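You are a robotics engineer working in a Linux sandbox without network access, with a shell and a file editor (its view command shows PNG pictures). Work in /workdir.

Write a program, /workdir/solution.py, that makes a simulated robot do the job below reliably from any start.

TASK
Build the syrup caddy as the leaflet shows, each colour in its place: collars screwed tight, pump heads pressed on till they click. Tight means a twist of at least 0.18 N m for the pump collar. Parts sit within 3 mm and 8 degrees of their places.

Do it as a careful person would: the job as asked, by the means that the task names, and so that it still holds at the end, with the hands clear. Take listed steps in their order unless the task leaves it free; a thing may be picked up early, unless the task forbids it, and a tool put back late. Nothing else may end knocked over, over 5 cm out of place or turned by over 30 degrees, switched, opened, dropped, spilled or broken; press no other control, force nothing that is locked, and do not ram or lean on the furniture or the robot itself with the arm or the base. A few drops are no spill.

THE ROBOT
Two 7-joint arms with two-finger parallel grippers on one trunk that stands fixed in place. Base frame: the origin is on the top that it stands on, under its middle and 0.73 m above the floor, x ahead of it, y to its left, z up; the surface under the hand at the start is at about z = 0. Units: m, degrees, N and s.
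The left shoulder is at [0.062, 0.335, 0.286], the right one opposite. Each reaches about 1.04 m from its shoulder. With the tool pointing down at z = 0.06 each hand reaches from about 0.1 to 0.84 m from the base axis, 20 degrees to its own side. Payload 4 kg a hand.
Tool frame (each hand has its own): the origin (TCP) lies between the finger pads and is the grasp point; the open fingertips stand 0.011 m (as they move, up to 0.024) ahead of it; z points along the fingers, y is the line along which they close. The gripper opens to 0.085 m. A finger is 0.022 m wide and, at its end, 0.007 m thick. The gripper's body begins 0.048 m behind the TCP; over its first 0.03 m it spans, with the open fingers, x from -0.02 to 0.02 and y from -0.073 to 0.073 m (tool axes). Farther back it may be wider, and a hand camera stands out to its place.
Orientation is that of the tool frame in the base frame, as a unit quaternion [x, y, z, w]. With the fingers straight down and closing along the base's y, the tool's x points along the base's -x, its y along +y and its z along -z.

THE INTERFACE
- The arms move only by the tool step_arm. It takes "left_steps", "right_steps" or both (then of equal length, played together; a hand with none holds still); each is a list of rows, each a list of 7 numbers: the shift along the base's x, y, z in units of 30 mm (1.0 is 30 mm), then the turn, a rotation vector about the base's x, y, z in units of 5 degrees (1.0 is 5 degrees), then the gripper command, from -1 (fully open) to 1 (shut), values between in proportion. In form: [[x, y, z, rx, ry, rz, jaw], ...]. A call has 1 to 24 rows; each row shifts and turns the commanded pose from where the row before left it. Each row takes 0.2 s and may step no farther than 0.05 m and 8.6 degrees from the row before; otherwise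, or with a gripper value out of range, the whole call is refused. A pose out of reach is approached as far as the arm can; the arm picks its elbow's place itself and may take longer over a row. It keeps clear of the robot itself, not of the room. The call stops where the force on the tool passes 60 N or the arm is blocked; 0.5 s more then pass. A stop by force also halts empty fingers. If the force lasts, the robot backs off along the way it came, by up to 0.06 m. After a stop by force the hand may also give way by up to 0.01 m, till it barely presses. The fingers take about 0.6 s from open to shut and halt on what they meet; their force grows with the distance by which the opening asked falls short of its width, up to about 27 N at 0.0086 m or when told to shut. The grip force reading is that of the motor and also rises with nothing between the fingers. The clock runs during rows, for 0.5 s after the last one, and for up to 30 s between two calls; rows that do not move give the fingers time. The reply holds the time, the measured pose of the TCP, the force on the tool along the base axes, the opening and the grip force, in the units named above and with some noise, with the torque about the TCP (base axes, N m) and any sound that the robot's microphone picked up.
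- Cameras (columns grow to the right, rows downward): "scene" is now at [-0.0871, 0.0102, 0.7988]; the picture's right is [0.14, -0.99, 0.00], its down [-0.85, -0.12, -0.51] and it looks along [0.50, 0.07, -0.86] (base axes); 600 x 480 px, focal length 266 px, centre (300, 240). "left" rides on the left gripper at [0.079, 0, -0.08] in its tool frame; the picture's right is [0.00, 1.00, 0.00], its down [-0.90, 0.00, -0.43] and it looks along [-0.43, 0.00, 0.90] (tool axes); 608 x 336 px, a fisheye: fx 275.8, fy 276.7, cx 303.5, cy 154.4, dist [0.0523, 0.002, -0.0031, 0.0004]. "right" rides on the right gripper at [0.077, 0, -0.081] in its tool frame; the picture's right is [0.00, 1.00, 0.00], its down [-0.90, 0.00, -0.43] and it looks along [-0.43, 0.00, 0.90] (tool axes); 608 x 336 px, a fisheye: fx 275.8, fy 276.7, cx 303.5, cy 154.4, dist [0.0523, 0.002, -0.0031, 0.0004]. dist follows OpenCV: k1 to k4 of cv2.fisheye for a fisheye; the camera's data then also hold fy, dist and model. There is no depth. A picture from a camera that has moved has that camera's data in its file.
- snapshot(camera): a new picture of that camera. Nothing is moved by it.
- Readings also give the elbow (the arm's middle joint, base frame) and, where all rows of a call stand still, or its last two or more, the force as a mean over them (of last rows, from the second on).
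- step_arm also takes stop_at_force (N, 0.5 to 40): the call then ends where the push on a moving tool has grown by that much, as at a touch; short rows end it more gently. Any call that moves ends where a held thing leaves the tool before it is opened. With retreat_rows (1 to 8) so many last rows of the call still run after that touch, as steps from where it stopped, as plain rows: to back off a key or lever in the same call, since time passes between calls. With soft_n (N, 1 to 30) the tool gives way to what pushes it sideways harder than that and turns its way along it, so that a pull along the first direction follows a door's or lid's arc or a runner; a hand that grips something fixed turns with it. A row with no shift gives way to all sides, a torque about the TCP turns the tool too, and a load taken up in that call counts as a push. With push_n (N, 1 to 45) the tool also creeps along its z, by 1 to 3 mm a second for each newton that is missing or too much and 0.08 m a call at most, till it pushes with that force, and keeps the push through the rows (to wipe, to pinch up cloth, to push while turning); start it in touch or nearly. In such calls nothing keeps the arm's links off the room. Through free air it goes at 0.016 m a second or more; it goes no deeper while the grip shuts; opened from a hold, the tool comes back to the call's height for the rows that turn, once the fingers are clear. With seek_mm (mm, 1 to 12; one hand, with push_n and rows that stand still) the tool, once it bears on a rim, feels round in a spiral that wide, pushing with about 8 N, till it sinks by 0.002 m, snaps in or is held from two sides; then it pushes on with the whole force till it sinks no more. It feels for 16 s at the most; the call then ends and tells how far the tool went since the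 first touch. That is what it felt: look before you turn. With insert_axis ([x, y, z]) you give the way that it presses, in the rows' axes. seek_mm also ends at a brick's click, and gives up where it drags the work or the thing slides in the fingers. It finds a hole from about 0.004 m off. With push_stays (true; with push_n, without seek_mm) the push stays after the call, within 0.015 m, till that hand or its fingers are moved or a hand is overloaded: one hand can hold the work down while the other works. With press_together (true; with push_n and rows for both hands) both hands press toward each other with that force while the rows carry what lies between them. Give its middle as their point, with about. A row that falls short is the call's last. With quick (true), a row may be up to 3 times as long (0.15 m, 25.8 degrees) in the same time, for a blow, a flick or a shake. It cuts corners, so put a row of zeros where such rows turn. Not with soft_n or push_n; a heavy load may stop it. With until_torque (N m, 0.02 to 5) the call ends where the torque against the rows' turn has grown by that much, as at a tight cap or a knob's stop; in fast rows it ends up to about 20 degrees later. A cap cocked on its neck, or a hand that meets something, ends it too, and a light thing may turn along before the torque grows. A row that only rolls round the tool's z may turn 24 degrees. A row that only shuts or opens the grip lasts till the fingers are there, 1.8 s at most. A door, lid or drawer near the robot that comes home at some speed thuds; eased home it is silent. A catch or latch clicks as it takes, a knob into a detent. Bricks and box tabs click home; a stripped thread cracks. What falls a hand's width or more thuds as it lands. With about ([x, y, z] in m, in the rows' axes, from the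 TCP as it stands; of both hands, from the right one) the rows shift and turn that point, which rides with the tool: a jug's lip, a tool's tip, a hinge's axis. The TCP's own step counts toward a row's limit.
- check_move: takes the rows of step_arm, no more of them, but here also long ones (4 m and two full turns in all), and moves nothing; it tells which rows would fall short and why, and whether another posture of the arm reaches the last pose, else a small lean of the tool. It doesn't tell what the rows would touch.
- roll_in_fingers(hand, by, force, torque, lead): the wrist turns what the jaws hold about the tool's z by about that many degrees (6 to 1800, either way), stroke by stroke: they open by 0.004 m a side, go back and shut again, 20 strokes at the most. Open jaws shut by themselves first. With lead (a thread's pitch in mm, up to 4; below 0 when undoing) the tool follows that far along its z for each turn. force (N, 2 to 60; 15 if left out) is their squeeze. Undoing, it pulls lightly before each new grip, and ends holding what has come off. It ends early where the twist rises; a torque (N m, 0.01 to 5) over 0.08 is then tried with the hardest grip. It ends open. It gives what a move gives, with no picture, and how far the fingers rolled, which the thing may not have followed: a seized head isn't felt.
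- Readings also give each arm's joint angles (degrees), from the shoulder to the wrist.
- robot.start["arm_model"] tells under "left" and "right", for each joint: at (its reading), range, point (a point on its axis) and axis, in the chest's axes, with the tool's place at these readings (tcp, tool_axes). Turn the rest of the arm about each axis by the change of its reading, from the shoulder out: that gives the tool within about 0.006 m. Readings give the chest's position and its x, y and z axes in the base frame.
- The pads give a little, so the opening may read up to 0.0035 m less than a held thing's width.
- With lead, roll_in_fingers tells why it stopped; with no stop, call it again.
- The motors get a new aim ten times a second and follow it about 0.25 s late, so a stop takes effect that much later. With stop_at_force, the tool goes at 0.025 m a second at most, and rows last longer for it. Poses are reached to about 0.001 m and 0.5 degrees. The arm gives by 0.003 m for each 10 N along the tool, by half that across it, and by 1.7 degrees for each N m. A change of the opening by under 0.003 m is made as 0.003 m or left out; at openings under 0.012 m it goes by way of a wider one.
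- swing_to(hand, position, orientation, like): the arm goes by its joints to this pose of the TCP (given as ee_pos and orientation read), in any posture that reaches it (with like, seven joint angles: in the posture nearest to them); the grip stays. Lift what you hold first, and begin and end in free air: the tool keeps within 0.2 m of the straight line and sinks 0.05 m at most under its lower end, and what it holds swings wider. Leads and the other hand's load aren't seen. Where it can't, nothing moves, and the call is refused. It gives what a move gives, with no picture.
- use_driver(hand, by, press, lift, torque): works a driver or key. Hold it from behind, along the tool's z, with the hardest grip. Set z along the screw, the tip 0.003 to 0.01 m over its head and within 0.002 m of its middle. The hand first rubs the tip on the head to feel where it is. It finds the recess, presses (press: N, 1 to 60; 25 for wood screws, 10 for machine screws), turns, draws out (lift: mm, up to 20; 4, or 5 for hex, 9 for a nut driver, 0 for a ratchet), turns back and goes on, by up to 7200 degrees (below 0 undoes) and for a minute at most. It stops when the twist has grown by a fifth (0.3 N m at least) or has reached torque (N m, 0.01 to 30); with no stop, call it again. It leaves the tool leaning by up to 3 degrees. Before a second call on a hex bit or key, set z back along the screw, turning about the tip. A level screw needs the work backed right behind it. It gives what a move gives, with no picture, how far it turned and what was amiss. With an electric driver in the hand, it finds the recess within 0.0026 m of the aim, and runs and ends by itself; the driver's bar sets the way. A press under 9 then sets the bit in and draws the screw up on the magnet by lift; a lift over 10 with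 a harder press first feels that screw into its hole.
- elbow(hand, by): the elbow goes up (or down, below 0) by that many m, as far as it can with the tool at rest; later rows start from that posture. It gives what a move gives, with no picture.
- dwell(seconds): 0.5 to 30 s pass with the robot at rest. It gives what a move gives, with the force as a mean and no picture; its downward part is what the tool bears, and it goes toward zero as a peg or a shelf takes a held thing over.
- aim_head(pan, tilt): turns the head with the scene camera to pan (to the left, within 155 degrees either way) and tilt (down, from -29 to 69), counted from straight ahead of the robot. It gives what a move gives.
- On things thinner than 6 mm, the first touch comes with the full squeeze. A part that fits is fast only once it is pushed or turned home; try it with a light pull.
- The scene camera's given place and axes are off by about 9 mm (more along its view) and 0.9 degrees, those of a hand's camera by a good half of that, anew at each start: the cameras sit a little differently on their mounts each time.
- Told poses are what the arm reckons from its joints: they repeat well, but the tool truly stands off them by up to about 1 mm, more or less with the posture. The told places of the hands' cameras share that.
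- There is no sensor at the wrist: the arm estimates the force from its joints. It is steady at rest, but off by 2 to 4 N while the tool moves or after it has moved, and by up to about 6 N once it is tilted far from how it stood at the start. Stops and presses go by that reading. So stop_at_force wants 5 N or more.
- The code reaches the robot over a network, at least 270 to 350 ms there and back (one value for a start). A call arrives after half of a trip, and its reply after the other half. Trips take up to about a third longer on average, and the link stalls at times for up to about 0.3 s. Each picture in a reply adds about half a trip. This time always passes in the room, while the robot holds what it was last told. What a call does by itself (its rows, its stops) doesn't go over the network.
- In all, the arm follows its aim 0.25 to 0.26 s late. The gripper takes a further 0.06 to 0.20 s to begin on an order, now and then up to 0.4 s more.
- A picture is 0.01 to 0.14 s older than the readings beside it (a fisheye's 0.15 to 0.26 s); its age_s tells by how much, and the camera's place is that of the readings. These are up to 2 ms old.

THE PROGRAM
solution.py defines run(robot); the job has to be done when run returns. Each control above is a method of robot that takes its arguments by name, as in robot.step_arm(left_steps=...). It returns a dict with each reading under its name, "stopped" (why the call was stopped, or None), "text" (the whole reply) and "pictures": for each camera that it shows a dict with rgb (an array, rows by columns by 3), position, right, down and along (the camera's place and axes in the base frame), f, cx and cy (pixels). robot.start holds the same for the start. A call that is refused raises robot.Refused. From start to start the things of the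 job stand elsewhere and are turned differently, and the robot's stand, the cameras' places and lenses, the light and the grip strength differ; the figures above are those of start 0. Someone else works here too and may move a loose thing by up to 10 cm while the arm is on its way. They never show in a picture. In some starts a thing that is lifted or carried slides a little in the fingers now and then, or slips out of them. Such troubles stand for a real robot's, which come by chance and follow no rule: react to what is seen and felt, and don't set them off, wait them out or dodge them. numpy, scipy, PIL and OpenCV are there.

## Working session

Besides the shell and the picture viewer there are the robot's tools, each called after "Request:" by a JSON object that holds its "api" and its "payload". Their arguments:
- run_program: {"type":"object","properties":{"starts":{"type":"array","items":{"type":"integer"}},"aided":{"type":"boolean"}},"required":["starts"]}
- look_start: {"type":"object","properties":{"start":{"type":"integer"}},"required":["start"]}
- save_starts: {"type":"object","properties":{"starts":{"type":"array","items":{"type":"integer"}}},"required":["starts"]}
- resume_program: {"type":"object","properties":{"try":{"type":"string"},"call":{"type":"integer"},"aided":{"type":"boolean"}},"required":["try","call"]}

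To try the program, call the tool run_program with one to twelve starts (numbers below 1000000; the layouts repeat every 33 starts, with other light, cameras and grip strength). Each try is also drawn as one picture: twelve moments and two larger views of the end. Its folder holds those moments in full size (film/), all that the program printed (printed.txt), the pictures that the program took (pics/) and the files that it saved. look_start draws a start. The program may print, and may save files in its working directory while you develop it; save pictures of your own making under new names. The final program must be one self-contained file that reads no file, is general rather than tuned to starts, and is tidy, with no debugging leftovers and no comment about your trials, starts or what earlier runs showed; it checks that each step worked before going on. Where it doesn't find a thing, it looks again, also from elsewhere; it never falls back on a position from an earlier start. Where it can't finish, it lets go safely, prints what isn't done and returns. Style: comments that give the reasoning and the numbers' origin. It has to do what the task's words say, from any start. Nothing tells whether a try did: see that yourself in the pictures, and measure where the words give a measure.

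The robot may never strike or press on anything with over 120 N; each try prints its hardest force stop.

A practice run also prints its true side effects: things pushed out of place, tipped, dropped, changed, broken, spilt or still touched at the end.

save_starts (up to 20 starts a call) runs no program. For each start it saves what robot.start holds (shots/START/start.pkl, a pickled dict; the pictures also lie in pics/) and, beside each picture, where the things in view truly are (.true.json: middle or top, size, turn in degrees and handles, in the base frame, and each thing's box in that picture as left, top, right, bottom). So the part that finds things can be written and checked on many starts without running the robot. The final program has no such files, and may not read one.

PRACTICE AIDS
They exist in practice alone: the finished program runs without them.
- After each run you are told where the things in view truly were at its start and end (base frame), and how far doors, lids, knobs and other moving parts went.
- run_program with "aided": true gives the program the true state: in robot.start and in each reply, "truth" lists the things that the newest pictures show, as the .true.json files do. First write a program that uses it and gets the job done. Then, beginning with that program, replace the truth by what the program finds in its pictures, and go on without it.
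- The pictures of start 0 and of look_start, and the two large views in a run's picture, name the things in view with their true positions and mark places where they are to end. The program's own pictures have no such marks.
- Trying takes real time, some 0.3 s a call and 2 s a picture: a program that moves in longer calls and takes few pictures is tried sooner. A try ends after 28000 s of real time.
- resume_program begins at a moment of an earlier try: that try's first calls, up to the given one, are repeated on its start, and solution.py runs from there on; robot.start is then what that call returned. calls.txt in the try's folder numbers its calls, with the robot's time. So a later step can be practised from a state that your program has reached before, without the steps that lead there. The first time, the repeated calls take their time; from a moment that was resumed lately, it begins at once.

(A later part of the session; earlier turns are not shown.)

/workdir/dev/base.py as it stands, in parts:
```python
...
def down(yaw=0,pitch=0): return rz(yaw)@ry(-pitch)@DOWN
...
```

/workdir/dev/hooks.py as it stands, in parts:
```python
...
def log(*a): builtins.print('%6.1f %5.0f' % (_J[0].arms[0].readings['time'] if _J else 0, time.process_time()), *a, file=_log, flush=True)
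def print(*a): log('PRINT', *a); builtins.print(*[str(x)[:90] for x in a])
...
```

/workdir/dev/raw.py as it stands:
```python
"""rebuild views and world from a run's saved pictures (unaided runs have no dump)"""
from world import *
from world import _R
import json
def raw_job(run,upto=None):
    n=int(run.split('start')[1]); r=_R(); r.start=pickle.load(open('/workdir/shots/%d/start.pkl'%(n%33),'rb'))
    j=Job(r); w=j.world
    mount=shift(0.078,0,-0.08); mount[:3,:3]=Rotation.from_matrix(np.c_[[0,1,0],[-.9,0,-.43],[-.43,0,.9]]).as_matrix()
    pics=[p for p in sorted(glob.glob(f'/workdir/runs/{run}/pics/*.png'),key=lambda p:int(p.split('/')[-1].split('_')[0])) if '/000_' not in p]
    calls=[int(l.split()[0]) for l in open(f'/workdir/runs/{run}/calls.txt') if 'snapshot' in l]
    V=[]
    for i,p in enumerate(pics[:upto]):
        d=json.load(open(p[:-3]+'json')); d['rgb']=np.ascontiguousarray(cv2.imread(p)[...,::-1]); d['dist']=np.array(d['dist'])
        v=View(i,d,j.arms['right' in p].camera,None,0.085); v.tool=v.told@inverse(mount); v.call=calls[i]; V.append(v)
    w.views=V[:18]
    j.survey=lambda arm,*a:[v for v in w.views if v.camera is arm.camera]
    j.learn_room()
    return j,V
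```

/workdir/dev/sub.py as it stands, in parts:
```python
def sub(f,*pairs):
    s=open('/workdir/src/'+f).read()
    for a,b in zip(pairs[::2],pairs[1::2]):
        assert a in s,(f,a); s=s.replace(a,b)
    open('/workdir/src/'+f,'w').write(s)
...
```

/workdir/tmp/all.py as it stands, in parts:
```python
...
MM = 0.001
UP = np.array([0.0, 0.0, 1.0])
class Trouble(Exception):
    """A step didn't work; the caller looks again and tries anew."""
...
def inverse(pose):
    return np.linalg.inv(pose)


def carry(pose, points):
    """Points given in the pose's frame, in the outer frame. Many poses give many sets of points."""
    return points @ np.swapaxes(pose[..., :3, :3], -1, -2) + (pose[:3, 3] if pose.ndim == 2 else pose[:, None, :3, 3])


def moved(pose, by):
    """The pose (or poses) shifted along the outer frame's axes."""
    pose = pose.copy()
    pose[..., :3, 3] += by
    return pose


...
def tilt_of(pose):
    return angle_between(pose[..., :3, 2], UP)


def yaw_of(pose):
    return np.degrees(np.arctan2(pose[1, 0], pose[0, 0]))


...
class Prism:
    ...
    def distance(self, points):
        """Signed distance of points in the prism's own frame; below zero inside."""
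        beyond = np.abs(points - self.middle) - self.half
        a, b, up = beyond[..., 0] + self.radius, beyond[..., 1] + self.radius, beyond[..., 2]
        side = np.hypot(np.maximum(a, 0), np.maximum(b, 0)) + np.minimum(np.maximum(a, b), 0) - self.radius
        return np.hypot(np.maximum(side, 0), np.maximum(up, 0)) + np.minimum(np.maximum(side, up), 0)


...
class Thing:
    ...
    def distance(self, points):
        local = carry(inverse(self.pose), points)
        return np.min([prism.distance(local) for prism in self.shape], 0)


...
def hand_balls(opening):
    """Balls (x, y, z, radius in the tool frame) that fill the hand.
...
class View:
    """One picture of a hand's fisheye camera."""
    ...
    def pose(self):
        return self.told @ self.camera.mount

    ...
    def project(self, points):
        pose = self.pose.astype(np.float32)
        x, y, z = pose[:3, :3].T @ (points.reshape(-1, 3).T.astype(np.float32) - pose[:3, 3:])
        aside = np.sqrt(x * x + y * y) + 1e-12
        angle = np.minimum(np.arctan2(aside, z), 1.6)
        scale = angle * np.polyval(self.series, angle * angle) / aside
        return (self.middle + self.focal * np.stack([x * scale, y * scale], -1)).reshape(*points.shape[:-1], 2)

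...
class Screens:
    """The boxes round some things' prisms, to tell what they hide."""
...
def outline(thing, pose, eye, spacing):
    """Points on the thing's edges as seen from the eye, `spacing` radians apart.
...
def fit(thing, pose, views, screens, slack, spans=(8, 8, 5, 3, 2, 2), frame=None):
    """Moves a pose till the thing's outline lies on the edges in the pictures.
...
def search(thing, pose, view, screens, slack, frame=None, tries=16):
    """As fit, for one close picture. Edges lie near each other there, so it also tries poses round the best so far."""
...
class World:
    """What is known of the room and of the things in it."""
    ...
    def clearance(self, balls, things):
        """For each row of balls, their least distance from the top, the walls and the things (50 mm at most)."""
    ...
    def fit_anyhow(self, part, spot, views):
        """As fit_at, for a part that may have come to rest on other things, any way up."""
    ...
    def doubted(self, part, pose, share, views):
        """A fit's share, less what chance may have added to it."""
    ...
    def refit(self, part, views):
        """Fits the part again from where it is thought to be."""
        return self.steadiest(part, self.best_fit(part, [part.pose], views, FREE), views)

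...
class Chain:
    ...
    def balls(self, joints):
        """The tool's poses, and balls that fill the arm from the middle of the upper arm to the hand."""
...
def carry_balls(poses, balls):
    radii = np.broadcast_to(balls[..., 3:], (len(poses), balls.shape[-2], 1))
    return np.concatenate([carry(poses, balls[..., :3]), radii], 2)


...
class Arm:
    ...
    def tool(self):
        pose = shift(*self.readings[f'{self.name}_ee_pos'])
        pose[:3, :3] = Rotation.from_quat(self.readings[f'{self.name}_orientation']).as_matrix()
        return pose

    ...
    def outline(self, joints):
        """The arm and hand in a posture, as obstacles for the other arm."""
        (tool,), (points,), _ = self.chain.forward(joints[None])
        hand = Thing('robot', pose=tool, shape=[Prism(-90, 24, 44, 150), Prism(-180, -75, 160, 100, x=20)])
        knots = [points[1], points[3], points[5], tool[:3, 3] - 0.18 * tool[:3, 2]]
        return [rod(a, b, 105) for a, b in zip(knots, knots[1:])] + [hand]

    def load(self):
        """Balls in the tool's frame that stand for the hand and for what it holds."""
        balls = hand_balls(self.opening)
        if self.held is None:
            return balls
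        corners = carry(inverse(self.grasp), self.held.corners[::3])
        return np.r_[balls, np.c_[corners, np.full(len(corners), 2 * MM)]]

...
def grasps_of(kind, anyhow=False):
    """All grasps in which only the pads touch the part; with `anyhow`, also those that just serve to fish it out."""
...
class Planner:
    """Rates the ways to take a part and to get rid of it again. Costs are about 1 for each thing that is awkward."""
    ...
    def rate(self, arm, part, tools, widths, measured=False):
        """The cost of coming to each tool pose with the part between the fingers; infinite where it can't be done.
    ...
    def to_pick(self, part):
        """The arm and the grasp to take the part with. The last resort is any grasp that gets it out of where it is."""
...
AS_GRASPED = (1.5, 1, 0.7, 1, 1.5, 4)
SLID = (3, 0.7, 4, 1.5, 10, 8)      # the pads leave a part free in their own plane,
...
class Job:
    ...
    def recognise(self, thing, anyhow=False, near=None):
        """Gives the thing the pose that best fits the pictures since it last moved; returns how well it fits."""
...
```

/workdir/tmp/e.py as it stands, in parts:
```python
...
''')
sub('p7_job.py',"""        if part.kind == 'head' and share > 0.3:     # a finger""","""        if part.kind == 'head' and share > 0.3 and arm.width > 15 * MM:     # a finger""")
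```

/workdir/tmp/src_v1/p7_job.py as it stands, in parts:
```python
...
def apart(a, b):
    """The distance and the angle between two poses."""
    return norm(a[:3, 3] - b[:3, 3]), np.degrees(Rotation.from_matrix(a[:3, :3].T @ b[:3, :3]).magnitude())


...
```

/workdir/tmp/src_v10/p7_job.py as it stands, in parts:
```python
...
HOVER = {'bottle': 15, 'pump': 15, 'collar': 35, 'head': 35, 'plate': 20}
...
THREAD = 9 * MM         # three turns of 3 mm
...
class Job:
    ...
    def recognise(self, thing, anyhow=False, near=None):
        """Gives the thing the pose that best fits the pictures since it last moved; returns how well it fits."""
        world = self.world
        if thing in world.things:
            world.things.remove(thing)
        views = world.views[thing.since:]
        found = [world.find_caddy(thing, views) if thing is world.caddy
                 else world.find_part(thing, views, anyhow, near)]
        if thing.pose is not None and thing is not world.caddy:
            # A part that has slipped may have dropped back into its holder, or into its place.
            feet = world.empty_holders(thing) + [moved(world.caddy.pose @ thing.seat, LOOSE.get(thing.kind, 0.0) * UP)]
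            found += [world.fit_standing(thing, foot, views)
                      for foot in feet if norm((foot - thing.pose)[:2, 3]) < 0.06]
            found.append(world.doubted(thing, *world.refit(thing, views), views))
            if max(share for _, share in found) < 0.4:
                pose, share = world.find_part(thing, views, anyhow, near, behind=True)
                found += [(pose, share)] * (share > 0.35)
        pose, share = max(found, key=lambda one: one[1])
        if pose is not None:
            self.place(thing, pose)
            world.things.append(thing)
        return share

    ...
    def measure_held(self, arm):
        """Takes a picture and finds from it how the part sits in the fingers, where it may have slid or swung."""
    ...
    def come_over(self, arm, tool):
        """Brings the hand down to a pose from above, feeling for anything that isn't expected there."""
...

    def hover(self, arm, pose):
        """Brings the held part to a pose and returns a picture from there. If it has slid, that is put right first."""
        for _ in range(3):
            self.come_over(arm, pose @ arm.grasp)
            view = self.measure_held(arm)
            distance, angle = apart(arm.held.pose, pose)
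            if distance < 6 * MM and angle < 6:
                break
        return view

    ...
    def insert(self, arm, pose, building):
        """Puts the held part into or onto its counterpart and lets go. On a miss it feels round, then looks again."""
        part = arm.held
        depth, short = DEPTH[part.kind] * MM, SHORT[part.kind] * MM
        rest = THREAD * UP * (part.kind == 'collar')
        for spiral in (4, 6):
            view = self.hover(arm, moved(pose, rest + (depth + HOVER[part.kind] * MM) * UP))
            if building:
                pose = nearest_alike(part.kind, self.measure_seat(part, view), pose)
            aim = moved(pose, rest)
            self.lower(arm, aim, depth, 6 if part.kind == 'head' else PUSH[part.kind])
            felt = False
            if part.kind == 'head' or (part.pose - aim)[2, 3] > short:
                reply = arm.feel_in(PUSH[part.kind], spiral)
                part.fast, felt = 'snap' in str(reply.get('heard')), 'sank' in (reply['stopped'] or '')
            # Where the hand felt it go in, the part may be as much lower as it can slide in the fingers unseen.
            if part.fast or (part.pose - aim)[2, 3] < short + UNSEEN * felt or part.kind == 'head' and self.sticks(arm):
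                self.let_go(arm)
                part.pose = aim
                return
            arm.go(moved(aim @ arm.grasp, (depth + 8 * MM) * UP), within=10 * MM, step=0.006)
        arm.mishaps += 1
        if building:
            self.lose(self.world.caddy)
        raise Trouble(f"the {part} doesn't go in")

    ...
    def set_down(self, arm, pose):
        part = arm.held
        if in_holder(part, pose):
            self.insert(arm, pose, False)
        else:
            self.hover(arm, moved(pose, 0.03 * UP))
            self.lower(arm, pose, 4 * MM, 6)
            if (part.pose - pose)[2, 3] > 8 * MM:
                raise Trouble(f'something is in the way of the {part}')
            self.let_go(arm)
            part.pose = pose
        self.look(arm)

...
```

```bash
cd /workdir/dev; cat > r242b.py <<'EOF'
from raw import *
j,V=raw_job('045_start242'); w=j.world
for p in j.parts:
    p.pose=w.caddy.pose@p.seat
head=[p for p in j.parts if p.kind=='head']
for v in V:
    if v.call in (468,472,477,485,501,506,523,529):
        t=v.tool; balls=hand_balls(0.046 if v.call not in(485,506,529) else 0.06)
        loc=inverse(w.caddy.pose)@t
        s=f'{v.call} tilt {180-tilt_of(t):.1f} in caddy {(loc[:3,3]*1000).round(1)} '
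        for h in head:
            ups=np.arange(-0.03,0.2,0.002); B=carry_balls(moved(np.tile(t,(len(ups),1,1)),np.outer(ups,UP)),balls)
            g=h.distance(B[...,:3])-B[...,3]; k=np.unravel_index(g.argmin(),g.shape)
            s+=f'| {h.colour} {g.min()*1000:.1f} up {ups[k[0]]*1000:.0f} ball {(balls[k[1]]*1000).round()} '
        print(s)
EOF
python3 r242b.py
```

```text
468 tilt 25.1 in caddy [324.9 -60.4 242.3] | lime 350.1 up -30 ball [  8. -59. -77.   8.] | mango 267.6 up -30 ball [  8. -54. -57.   8.] | ginger 187.2 up -30 ball [  8. -48. -37.   8.] 
472 tilt 24.5 in caddy [ 88.3 -46.8  83.7] | lime 115.6 up 8 ball [ -8.  59. -77.   8.] | mango 40.0 up 54 ball [ -7.  47. -28.   7.] | ginger 8.4 up -26 ball [ -43.   11. -100.   18.] 
477 tilt 18.4 in caddy [ 90.3 -35.8  82.3] | lime 111.4 up 8 ball [ -8.  59. -77.   8.] | mango 32.1 up 8 ball [ -8.  59. -77.   8.] | ginger -11.8 up -24 ball [ -43.   11. -100.   18.] 
485 tilt 19.4 in caddy [ 87.2 -55.1 106.4] | lime 113.5 up 0 ball [ -8.  58. -60.   8.] | mango 38.2 up 30 ball [ -7.  54. -30.   7.] | ginger 10.5 up -30 ball [ -43.  -11. -100.   18.] 
501 tilt 24.0 in caddy [-88.8 -46.2  83.3] | lime 7.0 up -26 ball [ -43.  -11. -100.   18.] | mango 40.2 up 54 ball [ -7. -47. -28.   7.] | ginger 116.0 up 8 ball [ -8. -59. -77.   8.] 
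506 tilt 25.0 in caddy [-86.8 -67.6  99.3] | lime 30.1 up -30 ball [ -43.   11. -100.   18.] | mango 51.5 up 36 ball [ -7. -54. -30.   7.] | ginger 120.1 up 28 ball [ -8. -56. -39.   8.] 
523 tilt 23.6 in caddy [ -0.8 -46.   83.4] | lime 38.2 up 46 ball [ -8.  48. -37.   8.] | mango 6.0 up -26 ball [ -43.  -11. -100.   18.] | ginger 40.1 up 46 ball [ -8. -48. -37.   8.] 
529 tilt 24.3 in caddy [  1.1 -66.7 100.8] | lime 51.2 up 34 ball [ -7.  54. -30.   7.] | mango 27.9 up -30 ball [ -43.   11. -100.   18.] | ginger 50.3 up 34 ball [ -7. -54. -30.   7.] 
```

```bash
cd /workdir/dev; cat > r242c.py <<'EOF'
from raw import *
j,V=raw_job('045_start242'); w=j.world
for p in j.parts: p.pose=w.caddy.pose@p.seat
plate=[p for p in j.parts if p.kind=='plate' and p.colour=='ginger'][0]
by={v.call:v for v in V}
g=[g for g in grasps_of('plate') if g.style[0]==0 and g.style[1] in(25,335)]
tiles=[]
for c in (422,468,472,477):
    v=by[c]; v=View(v.number,{**json.load(open(sorted(glob.glob('/workdir/runs/045_start242/pics/*.json'),key=lambda p:int(p.split('/')[-1].split('_')[0]))[3+v.number])),'rgb':v.rgb},v.camera,v.tool,0.046) if 0 else v
    G=min(g,key=lambda G:tilt_of(v.tool@inverse(G.pose)))
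    p0=v.tool@inverse(G.pose)
    a,sa=fit(plate,p0,[v],Screens([]),AS_GRASPED,(8,5,3,2,2),v.tool)
    b,sb=search(plate,p0,v,Screens([]),SLID,v.tool)
    def rel(p):
        d=inverse(v.tool)@p@inverse(inverse(v.tool)@p0); c_=(carry(inverse(v.tool)@p,plate.middle)-carry(inverse(v.tool)@p0,plate.middle))*1000
        return c_.round(1),Rotation.from_matrix(d[:3,:3]).as_rotvec(degrees=True).round(1)
    print(c,round(sa,2),*rel(a),'|',round(sb,2),*rel(b))
    im=cv2.resize(np.ascontiguousarray(v.rgb[...,::-1]),None,fx=4,fy=4,interpolation=cv2.INTER_CUBIC)
    for p,col in((a,(0,255,0)),(b,(255,255,0))):
        for x,y in v.project(outline(plate,p,v.eye,0.012)[0]): cv2.circle(im,(int(x*4+2),int(y*4+2)),1,col,-1)
    tiles.append(im[200:760,880:1560])
cv2.imwrite('/workdir/tmp/pics.png',np.vstack([np.hstack(tiles[:2]),np.hstack(tiles[2:])]))
EOF
python3 r242c.py
```

```text
422 0.59 [1.9 0.4 0.4] [-0.  -0.4 -0.6] | 0.91 [0.8 0.8 2.7] [ 0.6 -0.4 -0.5]
468 0.53 [1.4 0.6 0.3] [ 0.1  0.3 -1.1] | 0.88 [1.7 0.7 2.1] [ 0.1  0.  -0.5]
472 0.2 [ 0.2  0.6 -0.1] [-0.   0.1 -0.6] | 0.71 [3.6 0.6 6.5] [-0.2 -0.4 -0.3]
477 0.23 [ 0.2  0.6 -0.2] [-0.1  0.2 -0.4] | 0.66 [3.5 0.8 5.9] [0.5 1.2 0.5]
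```

View /workdir/tmp/pics.png

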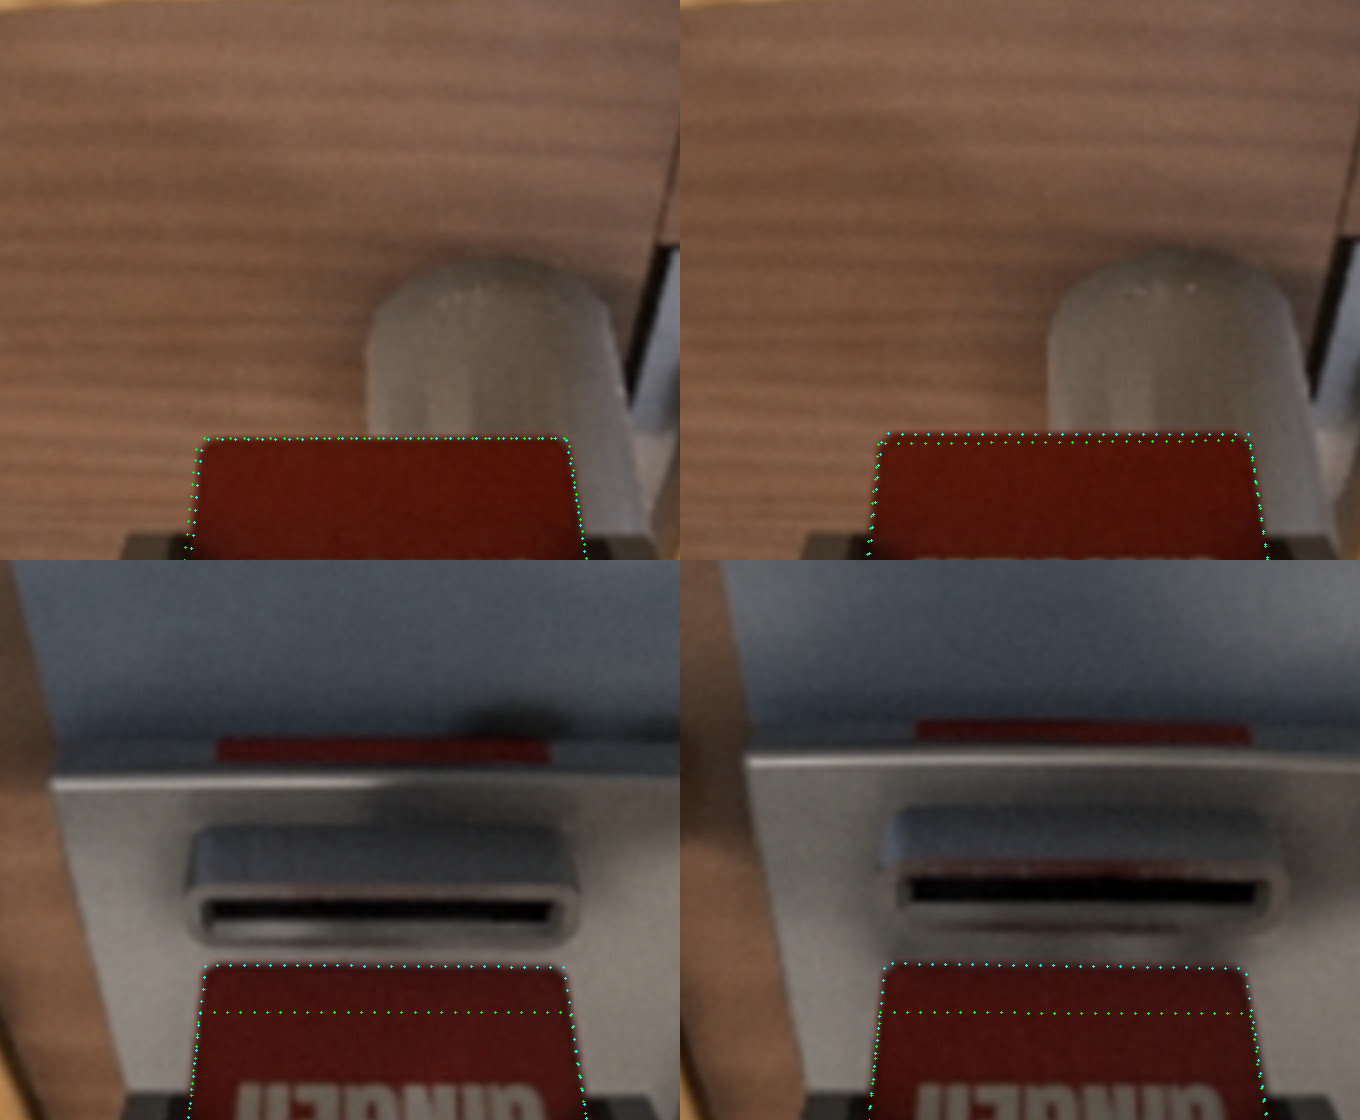

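```bash
cd /workdir/dev; cat > r242d.py <<'EOF'
from raw import *
import time
things,parts,caddy,V=pickle.load(open('/workdir/tmp/r242.pkl','rb'))
w=World(); w.things=list(things); w.caddy=caddy
h=[p for p in parts if p.kind=='head' and p.colour=='ginger'][0]; w.things.remove(h)
for last in (538,546,553):
    views=[v for v in V if 533<=v.call<=last]
    t=time.time()
    for name,(p,s) in (('refit',w.doubted(h,*w.refit(h,views),views)),('anyhow',w.doubted(h,*w.fit_anyhow(h,h.centre,views),views))):
        print(last,name,round(s,2),((carry(p,h.middle)-h.centre)*1000).round(1),round(tilt_of(p),1),round(yaw_of(p)-yaw_of(h.pose),1))
    print(time.time()-t)
EOF
python3 r242d.py; cat mk.sh
```

```text
538 refit 0.2 [-8.9 -0.9  3.7] 0.0 1.5
538 anyhow 0.53 [-8.  -0.1  4.9] 46.0 -5.1
1.703537940979004
546 refit 0.24 [-6.8  1.1  4.4] 0.0 1.3
546 anyhow 0.52 [-8.3  0.4  4.8] 46.1 -4.6
2.7509148120880127
553 refit 0.24 [-8.8 -0.   5.2] 0.0 -0.1
553 anyhow 0.51 [-9.1  0.8  4.9] 45.9 -3.7
2.946037530899048
cd /workdir; cat src/p*.py dev/hooks.py $1 > solution.py; python3 -m py_compile solution.py && rm -rf __pycache__; wc -l solution.py
```

```bash
cd /workdir/dev; cat > /tmp/e2.py <<'EOF'
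from sub import *
sub('p7_job.py', '''            found.append(world.doubted(thing, *world.refit(thing, views), views))
''', '''            found.append(world.doubted(thing, *world.refit(thing, views), views))
            if anyhow and thing.kind == 'head' and max(share for _, share in found) < 0.4:
                # After a knock it can hang cocked on its stem, far above the heights that are searched.
                found.append(world.doubted(thing, *world.fit_anyhow(thing, thing.centre, views), views))
''',
'''    def hover(self, arm, pose):
        """Brings the held part to a pose and returns a picture from there. If it has slid, that is put right first."""
        for _ in range(3):
            self.come_over(arm, pose @ arm.grasp)
            view = self.measure_held(arm)
            distance, angle = apart(arm.held.pose, pose)
''', '''    def hover(self, arm, pose, height):
        """Brings the held part so high above a pose and returns a picture from there.

        If the part has slid, the hand makes up for that, provided that it then still has room to go down.
        """
        part, above = arm.held, moved(pose, height * UP)
        for _ in range(3):
            self.come_over(arm, above @ arm.grasp)
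            view = self.measure_held(arm)
            if self.planner.rate(arm, part, (pose @ arm.grasp)[None], np.array([arm.width]))[0] == np.inf:
                raise Trouble(f'the {part} has shifted in the fingers, so that the hand lacks room')
            distance, angle = apart(part.pose, above)
''',
'''        rest = THREAD * UP * (part.kind == 'collar')
        for spiral in (4, 6):
            view = self.hover(arm, moved(pose, rest + (depth + HOVER[part.kind] * MM) * UP))
''', '''        rest = THREAD * (part.kind == 'collar')
        for spiral in (4, 6):
            view = self.hover(arm, pose, rest + depth + HOVER[part.kind] * MM)
''',
'''            aim = moved(pose, rest)
''', '''            aim = moved(pose, rest * UP)
''',
'''self.hover(arm, moved(pose, 0.03 * UP))''', '''self.hover(arm, pose, 0.03)''')
EOF
python3 - < /tmp/e2.py; grep -n "hover(" ../src/*.py hooks.py; cat hooks.py; sed -n '/def insert/,/def sticks/p' ../src/p7_job.py
```

```text
../src/p7_job.py:399:    def hover(self, arm, pose, height):
../src/p7_job.py:432:            view = self.hover(arm, pose, rest + depth + HOVER[part.kind] * MM)
../src/p7_job.py:510:            self.hover(arm, pose, 0.03)


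# ---- development hooks (not part of the final program) ----
import builtins, pickle, time, traceback, sys, os
cv2.setNumThreads(1)
_log = open('log.txt', 'w'); _J = []; _truths = []; _truth = {}
def log(*a): builtins.print('%6.1f %5.0f' % (_J[0].arms[0].readings['time'] if _J else 0, time.process_time()), *a, file=_log, flush=True)
def print(*a): log('PRINT', *a); builtins.print(*[str(x)[:90] for x in a])
def P(T): return '[%.1f %.1f %.1f|t%.1f y%.1f]' % (*(T[:3, 3] * 1000), tilt_of(T), yaw_of(T))
def _f(x):
    if isinstance(x, np.ndarray): return P(x) if x.shape == (4, 4) else str(np.round(x, 4)) if x.size < 8 else '<arr>'
    if isinstance(x, dict): return ' | '.join(l for l in x.get('text', '').split('\n') if not l.startswith(('left_', 'right_', 'time', 'chest', 'head pan')))[:330]
    if isinstance(x, Arm): return x.name
    if isinstance(x, Thing): return str(x)
    if isinstance(x, View): return 'v%d' % x.number
    if isinstance(x, Grasp): return 'G%s' % (x.style,)
    if isinstance(x, (tuple, list)): return '(' + ' '.join(_f(y) for y in x[:6]) + ')'
    if isinstance(x, float): return '%.4g' % x
    return str(x)
def _wrap(cls, name, after=None, enter=False):
    old = getattr(cls, name)
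    def new(self, *a, **k):
        if enter: log('>', name, _f(a))
        try: r = old(self, *a, **k)
        except Trouble as e: log('!', name, _f(a), e); raise
        if not enter or after: log('=', name, _f(a), '->', _f(r), after(self, r, *a) if after else '')
        return r
    setattr(cls, name, new)
_NAMES = {'bottle': 'bottle', 'pump': 'syrup pump', 'collar': 'collar', 'head': 'pump head', 'plate': 'name plate', 'caddy': 'caddy'}
def _err(t):
    c = [x for x in _truth.get('t') or [] if _NAMES[t.kind] in x['name'] and (t.kind not in ('bottle', 'plate') or t.colour in x['name'])]
    if t.pose is None: return 'none'
    if not c: return P(t.pose)
    m = carry(t.pose, np.array([.013, 0, .0115])) if t.kind == 'head' else t.centre
    x = min(c, key=lambda x: norm(m - x['centre']))
    return '%s ERR%s true t%s y%s' % (P(t.pose), ((m - x['centre']) * 1000).round(1), x['tilt'], x['yaw'])
_call = Arm.call; _n = [0]
def call(self, control, **k):
    try: return _call(self, control, **k)
    finally:
        r = self.readings; h = self.name; _n[0] += 1
        log('  ', _n[0], control, h[0], {a: (len(b) if 'steps' in a else b) for a, b in k.items() if a not in ('hand', 'position', 'orientation', 'like')}, P(self.tool), 'F', r[h + '_contact_force'], 'w', r[h + '_grip_width'],
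            'q', np.round(r[h + '_joint angles']).astype(int).tolist(), r.get('stopped') or '', *[(a, r.pop(a)) for a in ('heard', 'fingers rolled', 'strokes') if a in r])
Arm.call = call
class _Spy:
    def __init__(s, r): s._r = r
    def __getattr__(s, a): return getattr(s._r, a)
    def snapshot(s, **k):
        r = s._r.snapshot(**k); _n[0] += 1; t = r.get('truth'); _truth['t'] = t['things'] if isinstance(t, dict) else t; _truths.append(_truth['t']); return r
_fit = fit
def fit(thing, pose, views, *a, **k):
    r = _fit(thing, pose, views, *a, **k)
    if len(views) == 1 and not _quiet and sys._getframe(1).f_code.co_name in ('confirm', 'measure_held', 'measure_seat', 'check', 'tighten', 'review'): _note('fit', thing, views[0], pose, r, a[1:])
    return r
def _note(w, thing, v, pose, r, a): log('    ' + w, thing, _f(v), P(pose), '->', P(r[0]), 'share %.2f' % r[1]); _fits.append((v.number, thing.kind, thing.colour, pose, r[0], r[1], a))
_search = search; _quiet = []
def search(thing, pose, view, *a):
    _quiet.append(1); r = _search(thing, pose, view, *a); _quiet.pop()
    if len(a) < 4: _note('search', thing, view, pose, r, a[1:])
    return r
_fits = []
_wrap(Job, 'recognise', lambda s, r, t, *_: _err(t)); _wrap(Job, 'confirm', lambda s, r, t, v: _err(t))
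_wrap(Job, 'measure_held', lambda s, r, a: _err(a.held) + ' inhand ' + P(inverse(a.grasp))); _wrap(Job, 'measure_seat', lambda s, r, p, v: 'caddy ' + _err(s.world.caddy))
_wrap(Job, 'lower', lambda s, r, a, p, *_: 'high %.1f' % ((a.held.pose - p)[2, 3] * 1000)); _wrap(Arm, 'feel_in', lambda s, r, *_: ''); _wrap(Planner, 'to_pick'); _wrap(Planner, 'to_go_on'); _wrap(Job, 'check', lambda s, r, p, v: _err(p))
for _m in ('find', 'look_at', 'survey', 'build_in', 'set_down', 'hand_over', 'tighten', 'insert', 'press_head', 'get_rid', 'review', 'aim_spout'): _wrap(Job, _m, enter=True)
_init = Job.__init__
def init(self, robot): _init(self, robot); _J.append(self)
Job.__init__ = init
_cks = []
def _state(j):
    w = j.world
    T = [(t.kind, t.colour, t.pose, None if t.kind in SHAPES else [p.__dict__ for p in t.shape], t.seat, t.built, t.fast, t.sure, t.since, j.parts.index(t) if t in j.parts else -1) for t in w.things]
    return dict(call=_n[0], time=j.arms[0].readings['time'], things=T, walls=w.walls, order=w.order, n=len(w.views), jaws=[a.jaw for a in j.arms],
                readings={k: v for k, v in j.arms[0].readings.items() if k not in ('pictures', 'truth')})
_bi = Job.build_in
def build_in(self, part):
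    if all(a.held is None for a in self.arms): _cks.append(_state(self)); log('CK', len(_cks) - 1, 'call', _n[0])
    return _bi(self, part)
Job.build_in = build_in
def restore(j, D, k):
    c = D['cks'][k]; w = j.world; w.things[:] = []; parts = {}
    for kind, colour, pose, shape, seat, built, fast, sure, since, i in c['things']:
        if shape:
            prisms = [Prism.__new__(Prism) for _ in shape]
            for p, d in zip(prisms, shape): p.__dict__ = d
        t = Thing(kind, colour, pose, prisms if shape else None, seat, built, fast, sure, since); w.things.append(t)
        if i >= 0: parts[i] = t
        if kind in ('caddy', 'leaflet'): setattr(w, kind, t)
    j.parts = [parts[i] for i in sorted(parts)]; w.walls, w.order, w.floor, w.bumps = c['walls'], c['order'], D['floor'], D['bumps']
    j.arms[0].readings.update(c['readings']); _n[0] = c['call']
    for a, jaw, d in zip(j.arms, c['jaws'], (D['views'][0], D['views'][len(SURVEY)])): a.jaw, a.camera.mount, a.camera.white = jaw, d['mount'], d['white']
    for i, d in enumerate(D['views'][:c['n']]):
        v = View.__new__(View); v.__dict__.update({k: d[k] for k in ('rgb', 'tool', 'opening', 'focal', 'middle', 'series', 'told')}, number=i, _clear=None, _masks={})
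        v.camera = j.arms[not np.array_equal(d['mount'], j.arms[0].camera.mount)].camera; w.views.append(v); _truths.append(D['truths'][i])
RESUME = None
def dump():
    w = _J[0].world
    V = [dict(rgb=v.rgb, tool=v.tool, opening=v.opening, focal=v.focal, middle=v.middle, series=v.series, told=v.told, mount=v.camera.mount, white=v.camera.white) for v in w.views]
    pickle.dump(dict(views=V, fits=_fits, truths=_truths, things=[(t.kind, t.colour, t.pose) for t in w.things], walls=w.walls, floor=w.floor, bumps=w.bumps, cks=_cks), open('dump.pkl', 'wb'))
_run = run
def run(robot):
    spy = _Spy(robot)
    if RESUME:
        D = pickle.load(open('/workdir/runs/%s/dump.pkl' % RESUME[0], 'rb')); spy.start = D['cks'][RESUME[1]]['readings']
        Job.learn_room = lambda j: restore(j, D, RESUME[1])
    try: _run(spy)
    except Exception: log(traceback.format_exc()); builtins.print('CRASH', traceback.format_exc()[-300:])
    finally: log('end'); dump()
_wrap(Job, 'sticks')
_wrap(Planner, 'in_the_way')
_wrap(Planner, 'is_stuck'); _wrap(Planner, 'to_drag'); _wrap(Job, 'drag', enter=True)
    def insert(self, arm, pose, building):
        """Puts the held part into or onto its counterpart and lets go. On a miss it feels round, then looks again."""
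        part = arm.held
        depth, short = DEPTH[part.kind] * MM, SHORT[part.kind] * MM
        rest = THREAD * (part.kind == 'collar')
        for spiral in (4, 6):
            view = self.hover(arm, pose, rest + depth + HOVER[part.kind] * MM)
            if building:
                pose = nearest_alike(part.kind, self.measure_seat(part, view), pose)
            aim = moved(pose, rest * UP)
            self.lower(arm, aim, depth, 6 if part.kind == 'head' else PUSH[part.kind])
            felt = False
            if part.kind == 'head' or (part.pose - aim)[2, 3] > short:
                reply = arm.feel_in(PUSH[part.kind], spiral)
                part.fast, felt = 'snap' in str(reply.get('heard')), 'sank' in (reply['stopped'] or '')
            # Where the hand felt it go in, the part may be as much lower as it can slide in the fingers unseen.
            if part.fast or (part.pose - aim)[2, 3] < short + UNSEEN * felt or part.kind == 'head' and self.sticks(arm):
                self.let_go(arm)
                part.pose = aim
                return
            arm.go(moved(aim @ arm.grasp, (depth + 8 * MM) * UP), within=10 * MM, step=0.006)
        arm.mishaps += 1
        if building:
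            self.lose(self.world.caddy)
        raise Trouble(f"the {part} doesn't go in")

    def sticks(self, arm):
```

```bash
cd /workdir/dev; cat > r242e.py <<'EOF'
from raw import *
j,V=raw_job('045_start242'); w=j.world
for p in j.parts:
    p.pose=w.caddy.pose@p.seat; p.built=p.sure=True
    if p not in w.things: w.things.append(p)
h=[p for p in j.parts if p.kind=='head' and p.colour=='ginger'][0]
w.views=[v for v in V if v.call<=546]; h.since=[v.number for v in V if v.call==533][0]; h.built=h.sure=False
print(j.recognise(h,True,h.centre), tilt_of(h.pose), h.centre)
h.sure=True
arm,g=j.planner.to_pick(h); print(arm.name,g.style)
EOF
python3 r242e.py; cd ..; cat >> dev/hooks.py <<'EOF'
_rate = Planner.rate
def rate(self, arm, part, tools, widths, measured=False):
    r = _rate(self, arm, part, tools, widths, measured)
    if sys._getframe(1).f_code.co_name == 'hover':
        log('ROOM', part, '%.2f' % r[0], 'gap %.1f' % (1000 * self.world.clearance(carry_balls(tools, hand_balls(arm.width)), [t for t in self.world.things if t is not part])[0]))
    return r
Planner.rate = rate
EOF
sh dev/mk.sh; awk 'length>120' src/p*.py
```

```text
0.5158668809166521 46.09035185920316 [ 0.32973692 -0.04873059  0.16672967]
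left (0, 345, 180)
2598 solution.py
```

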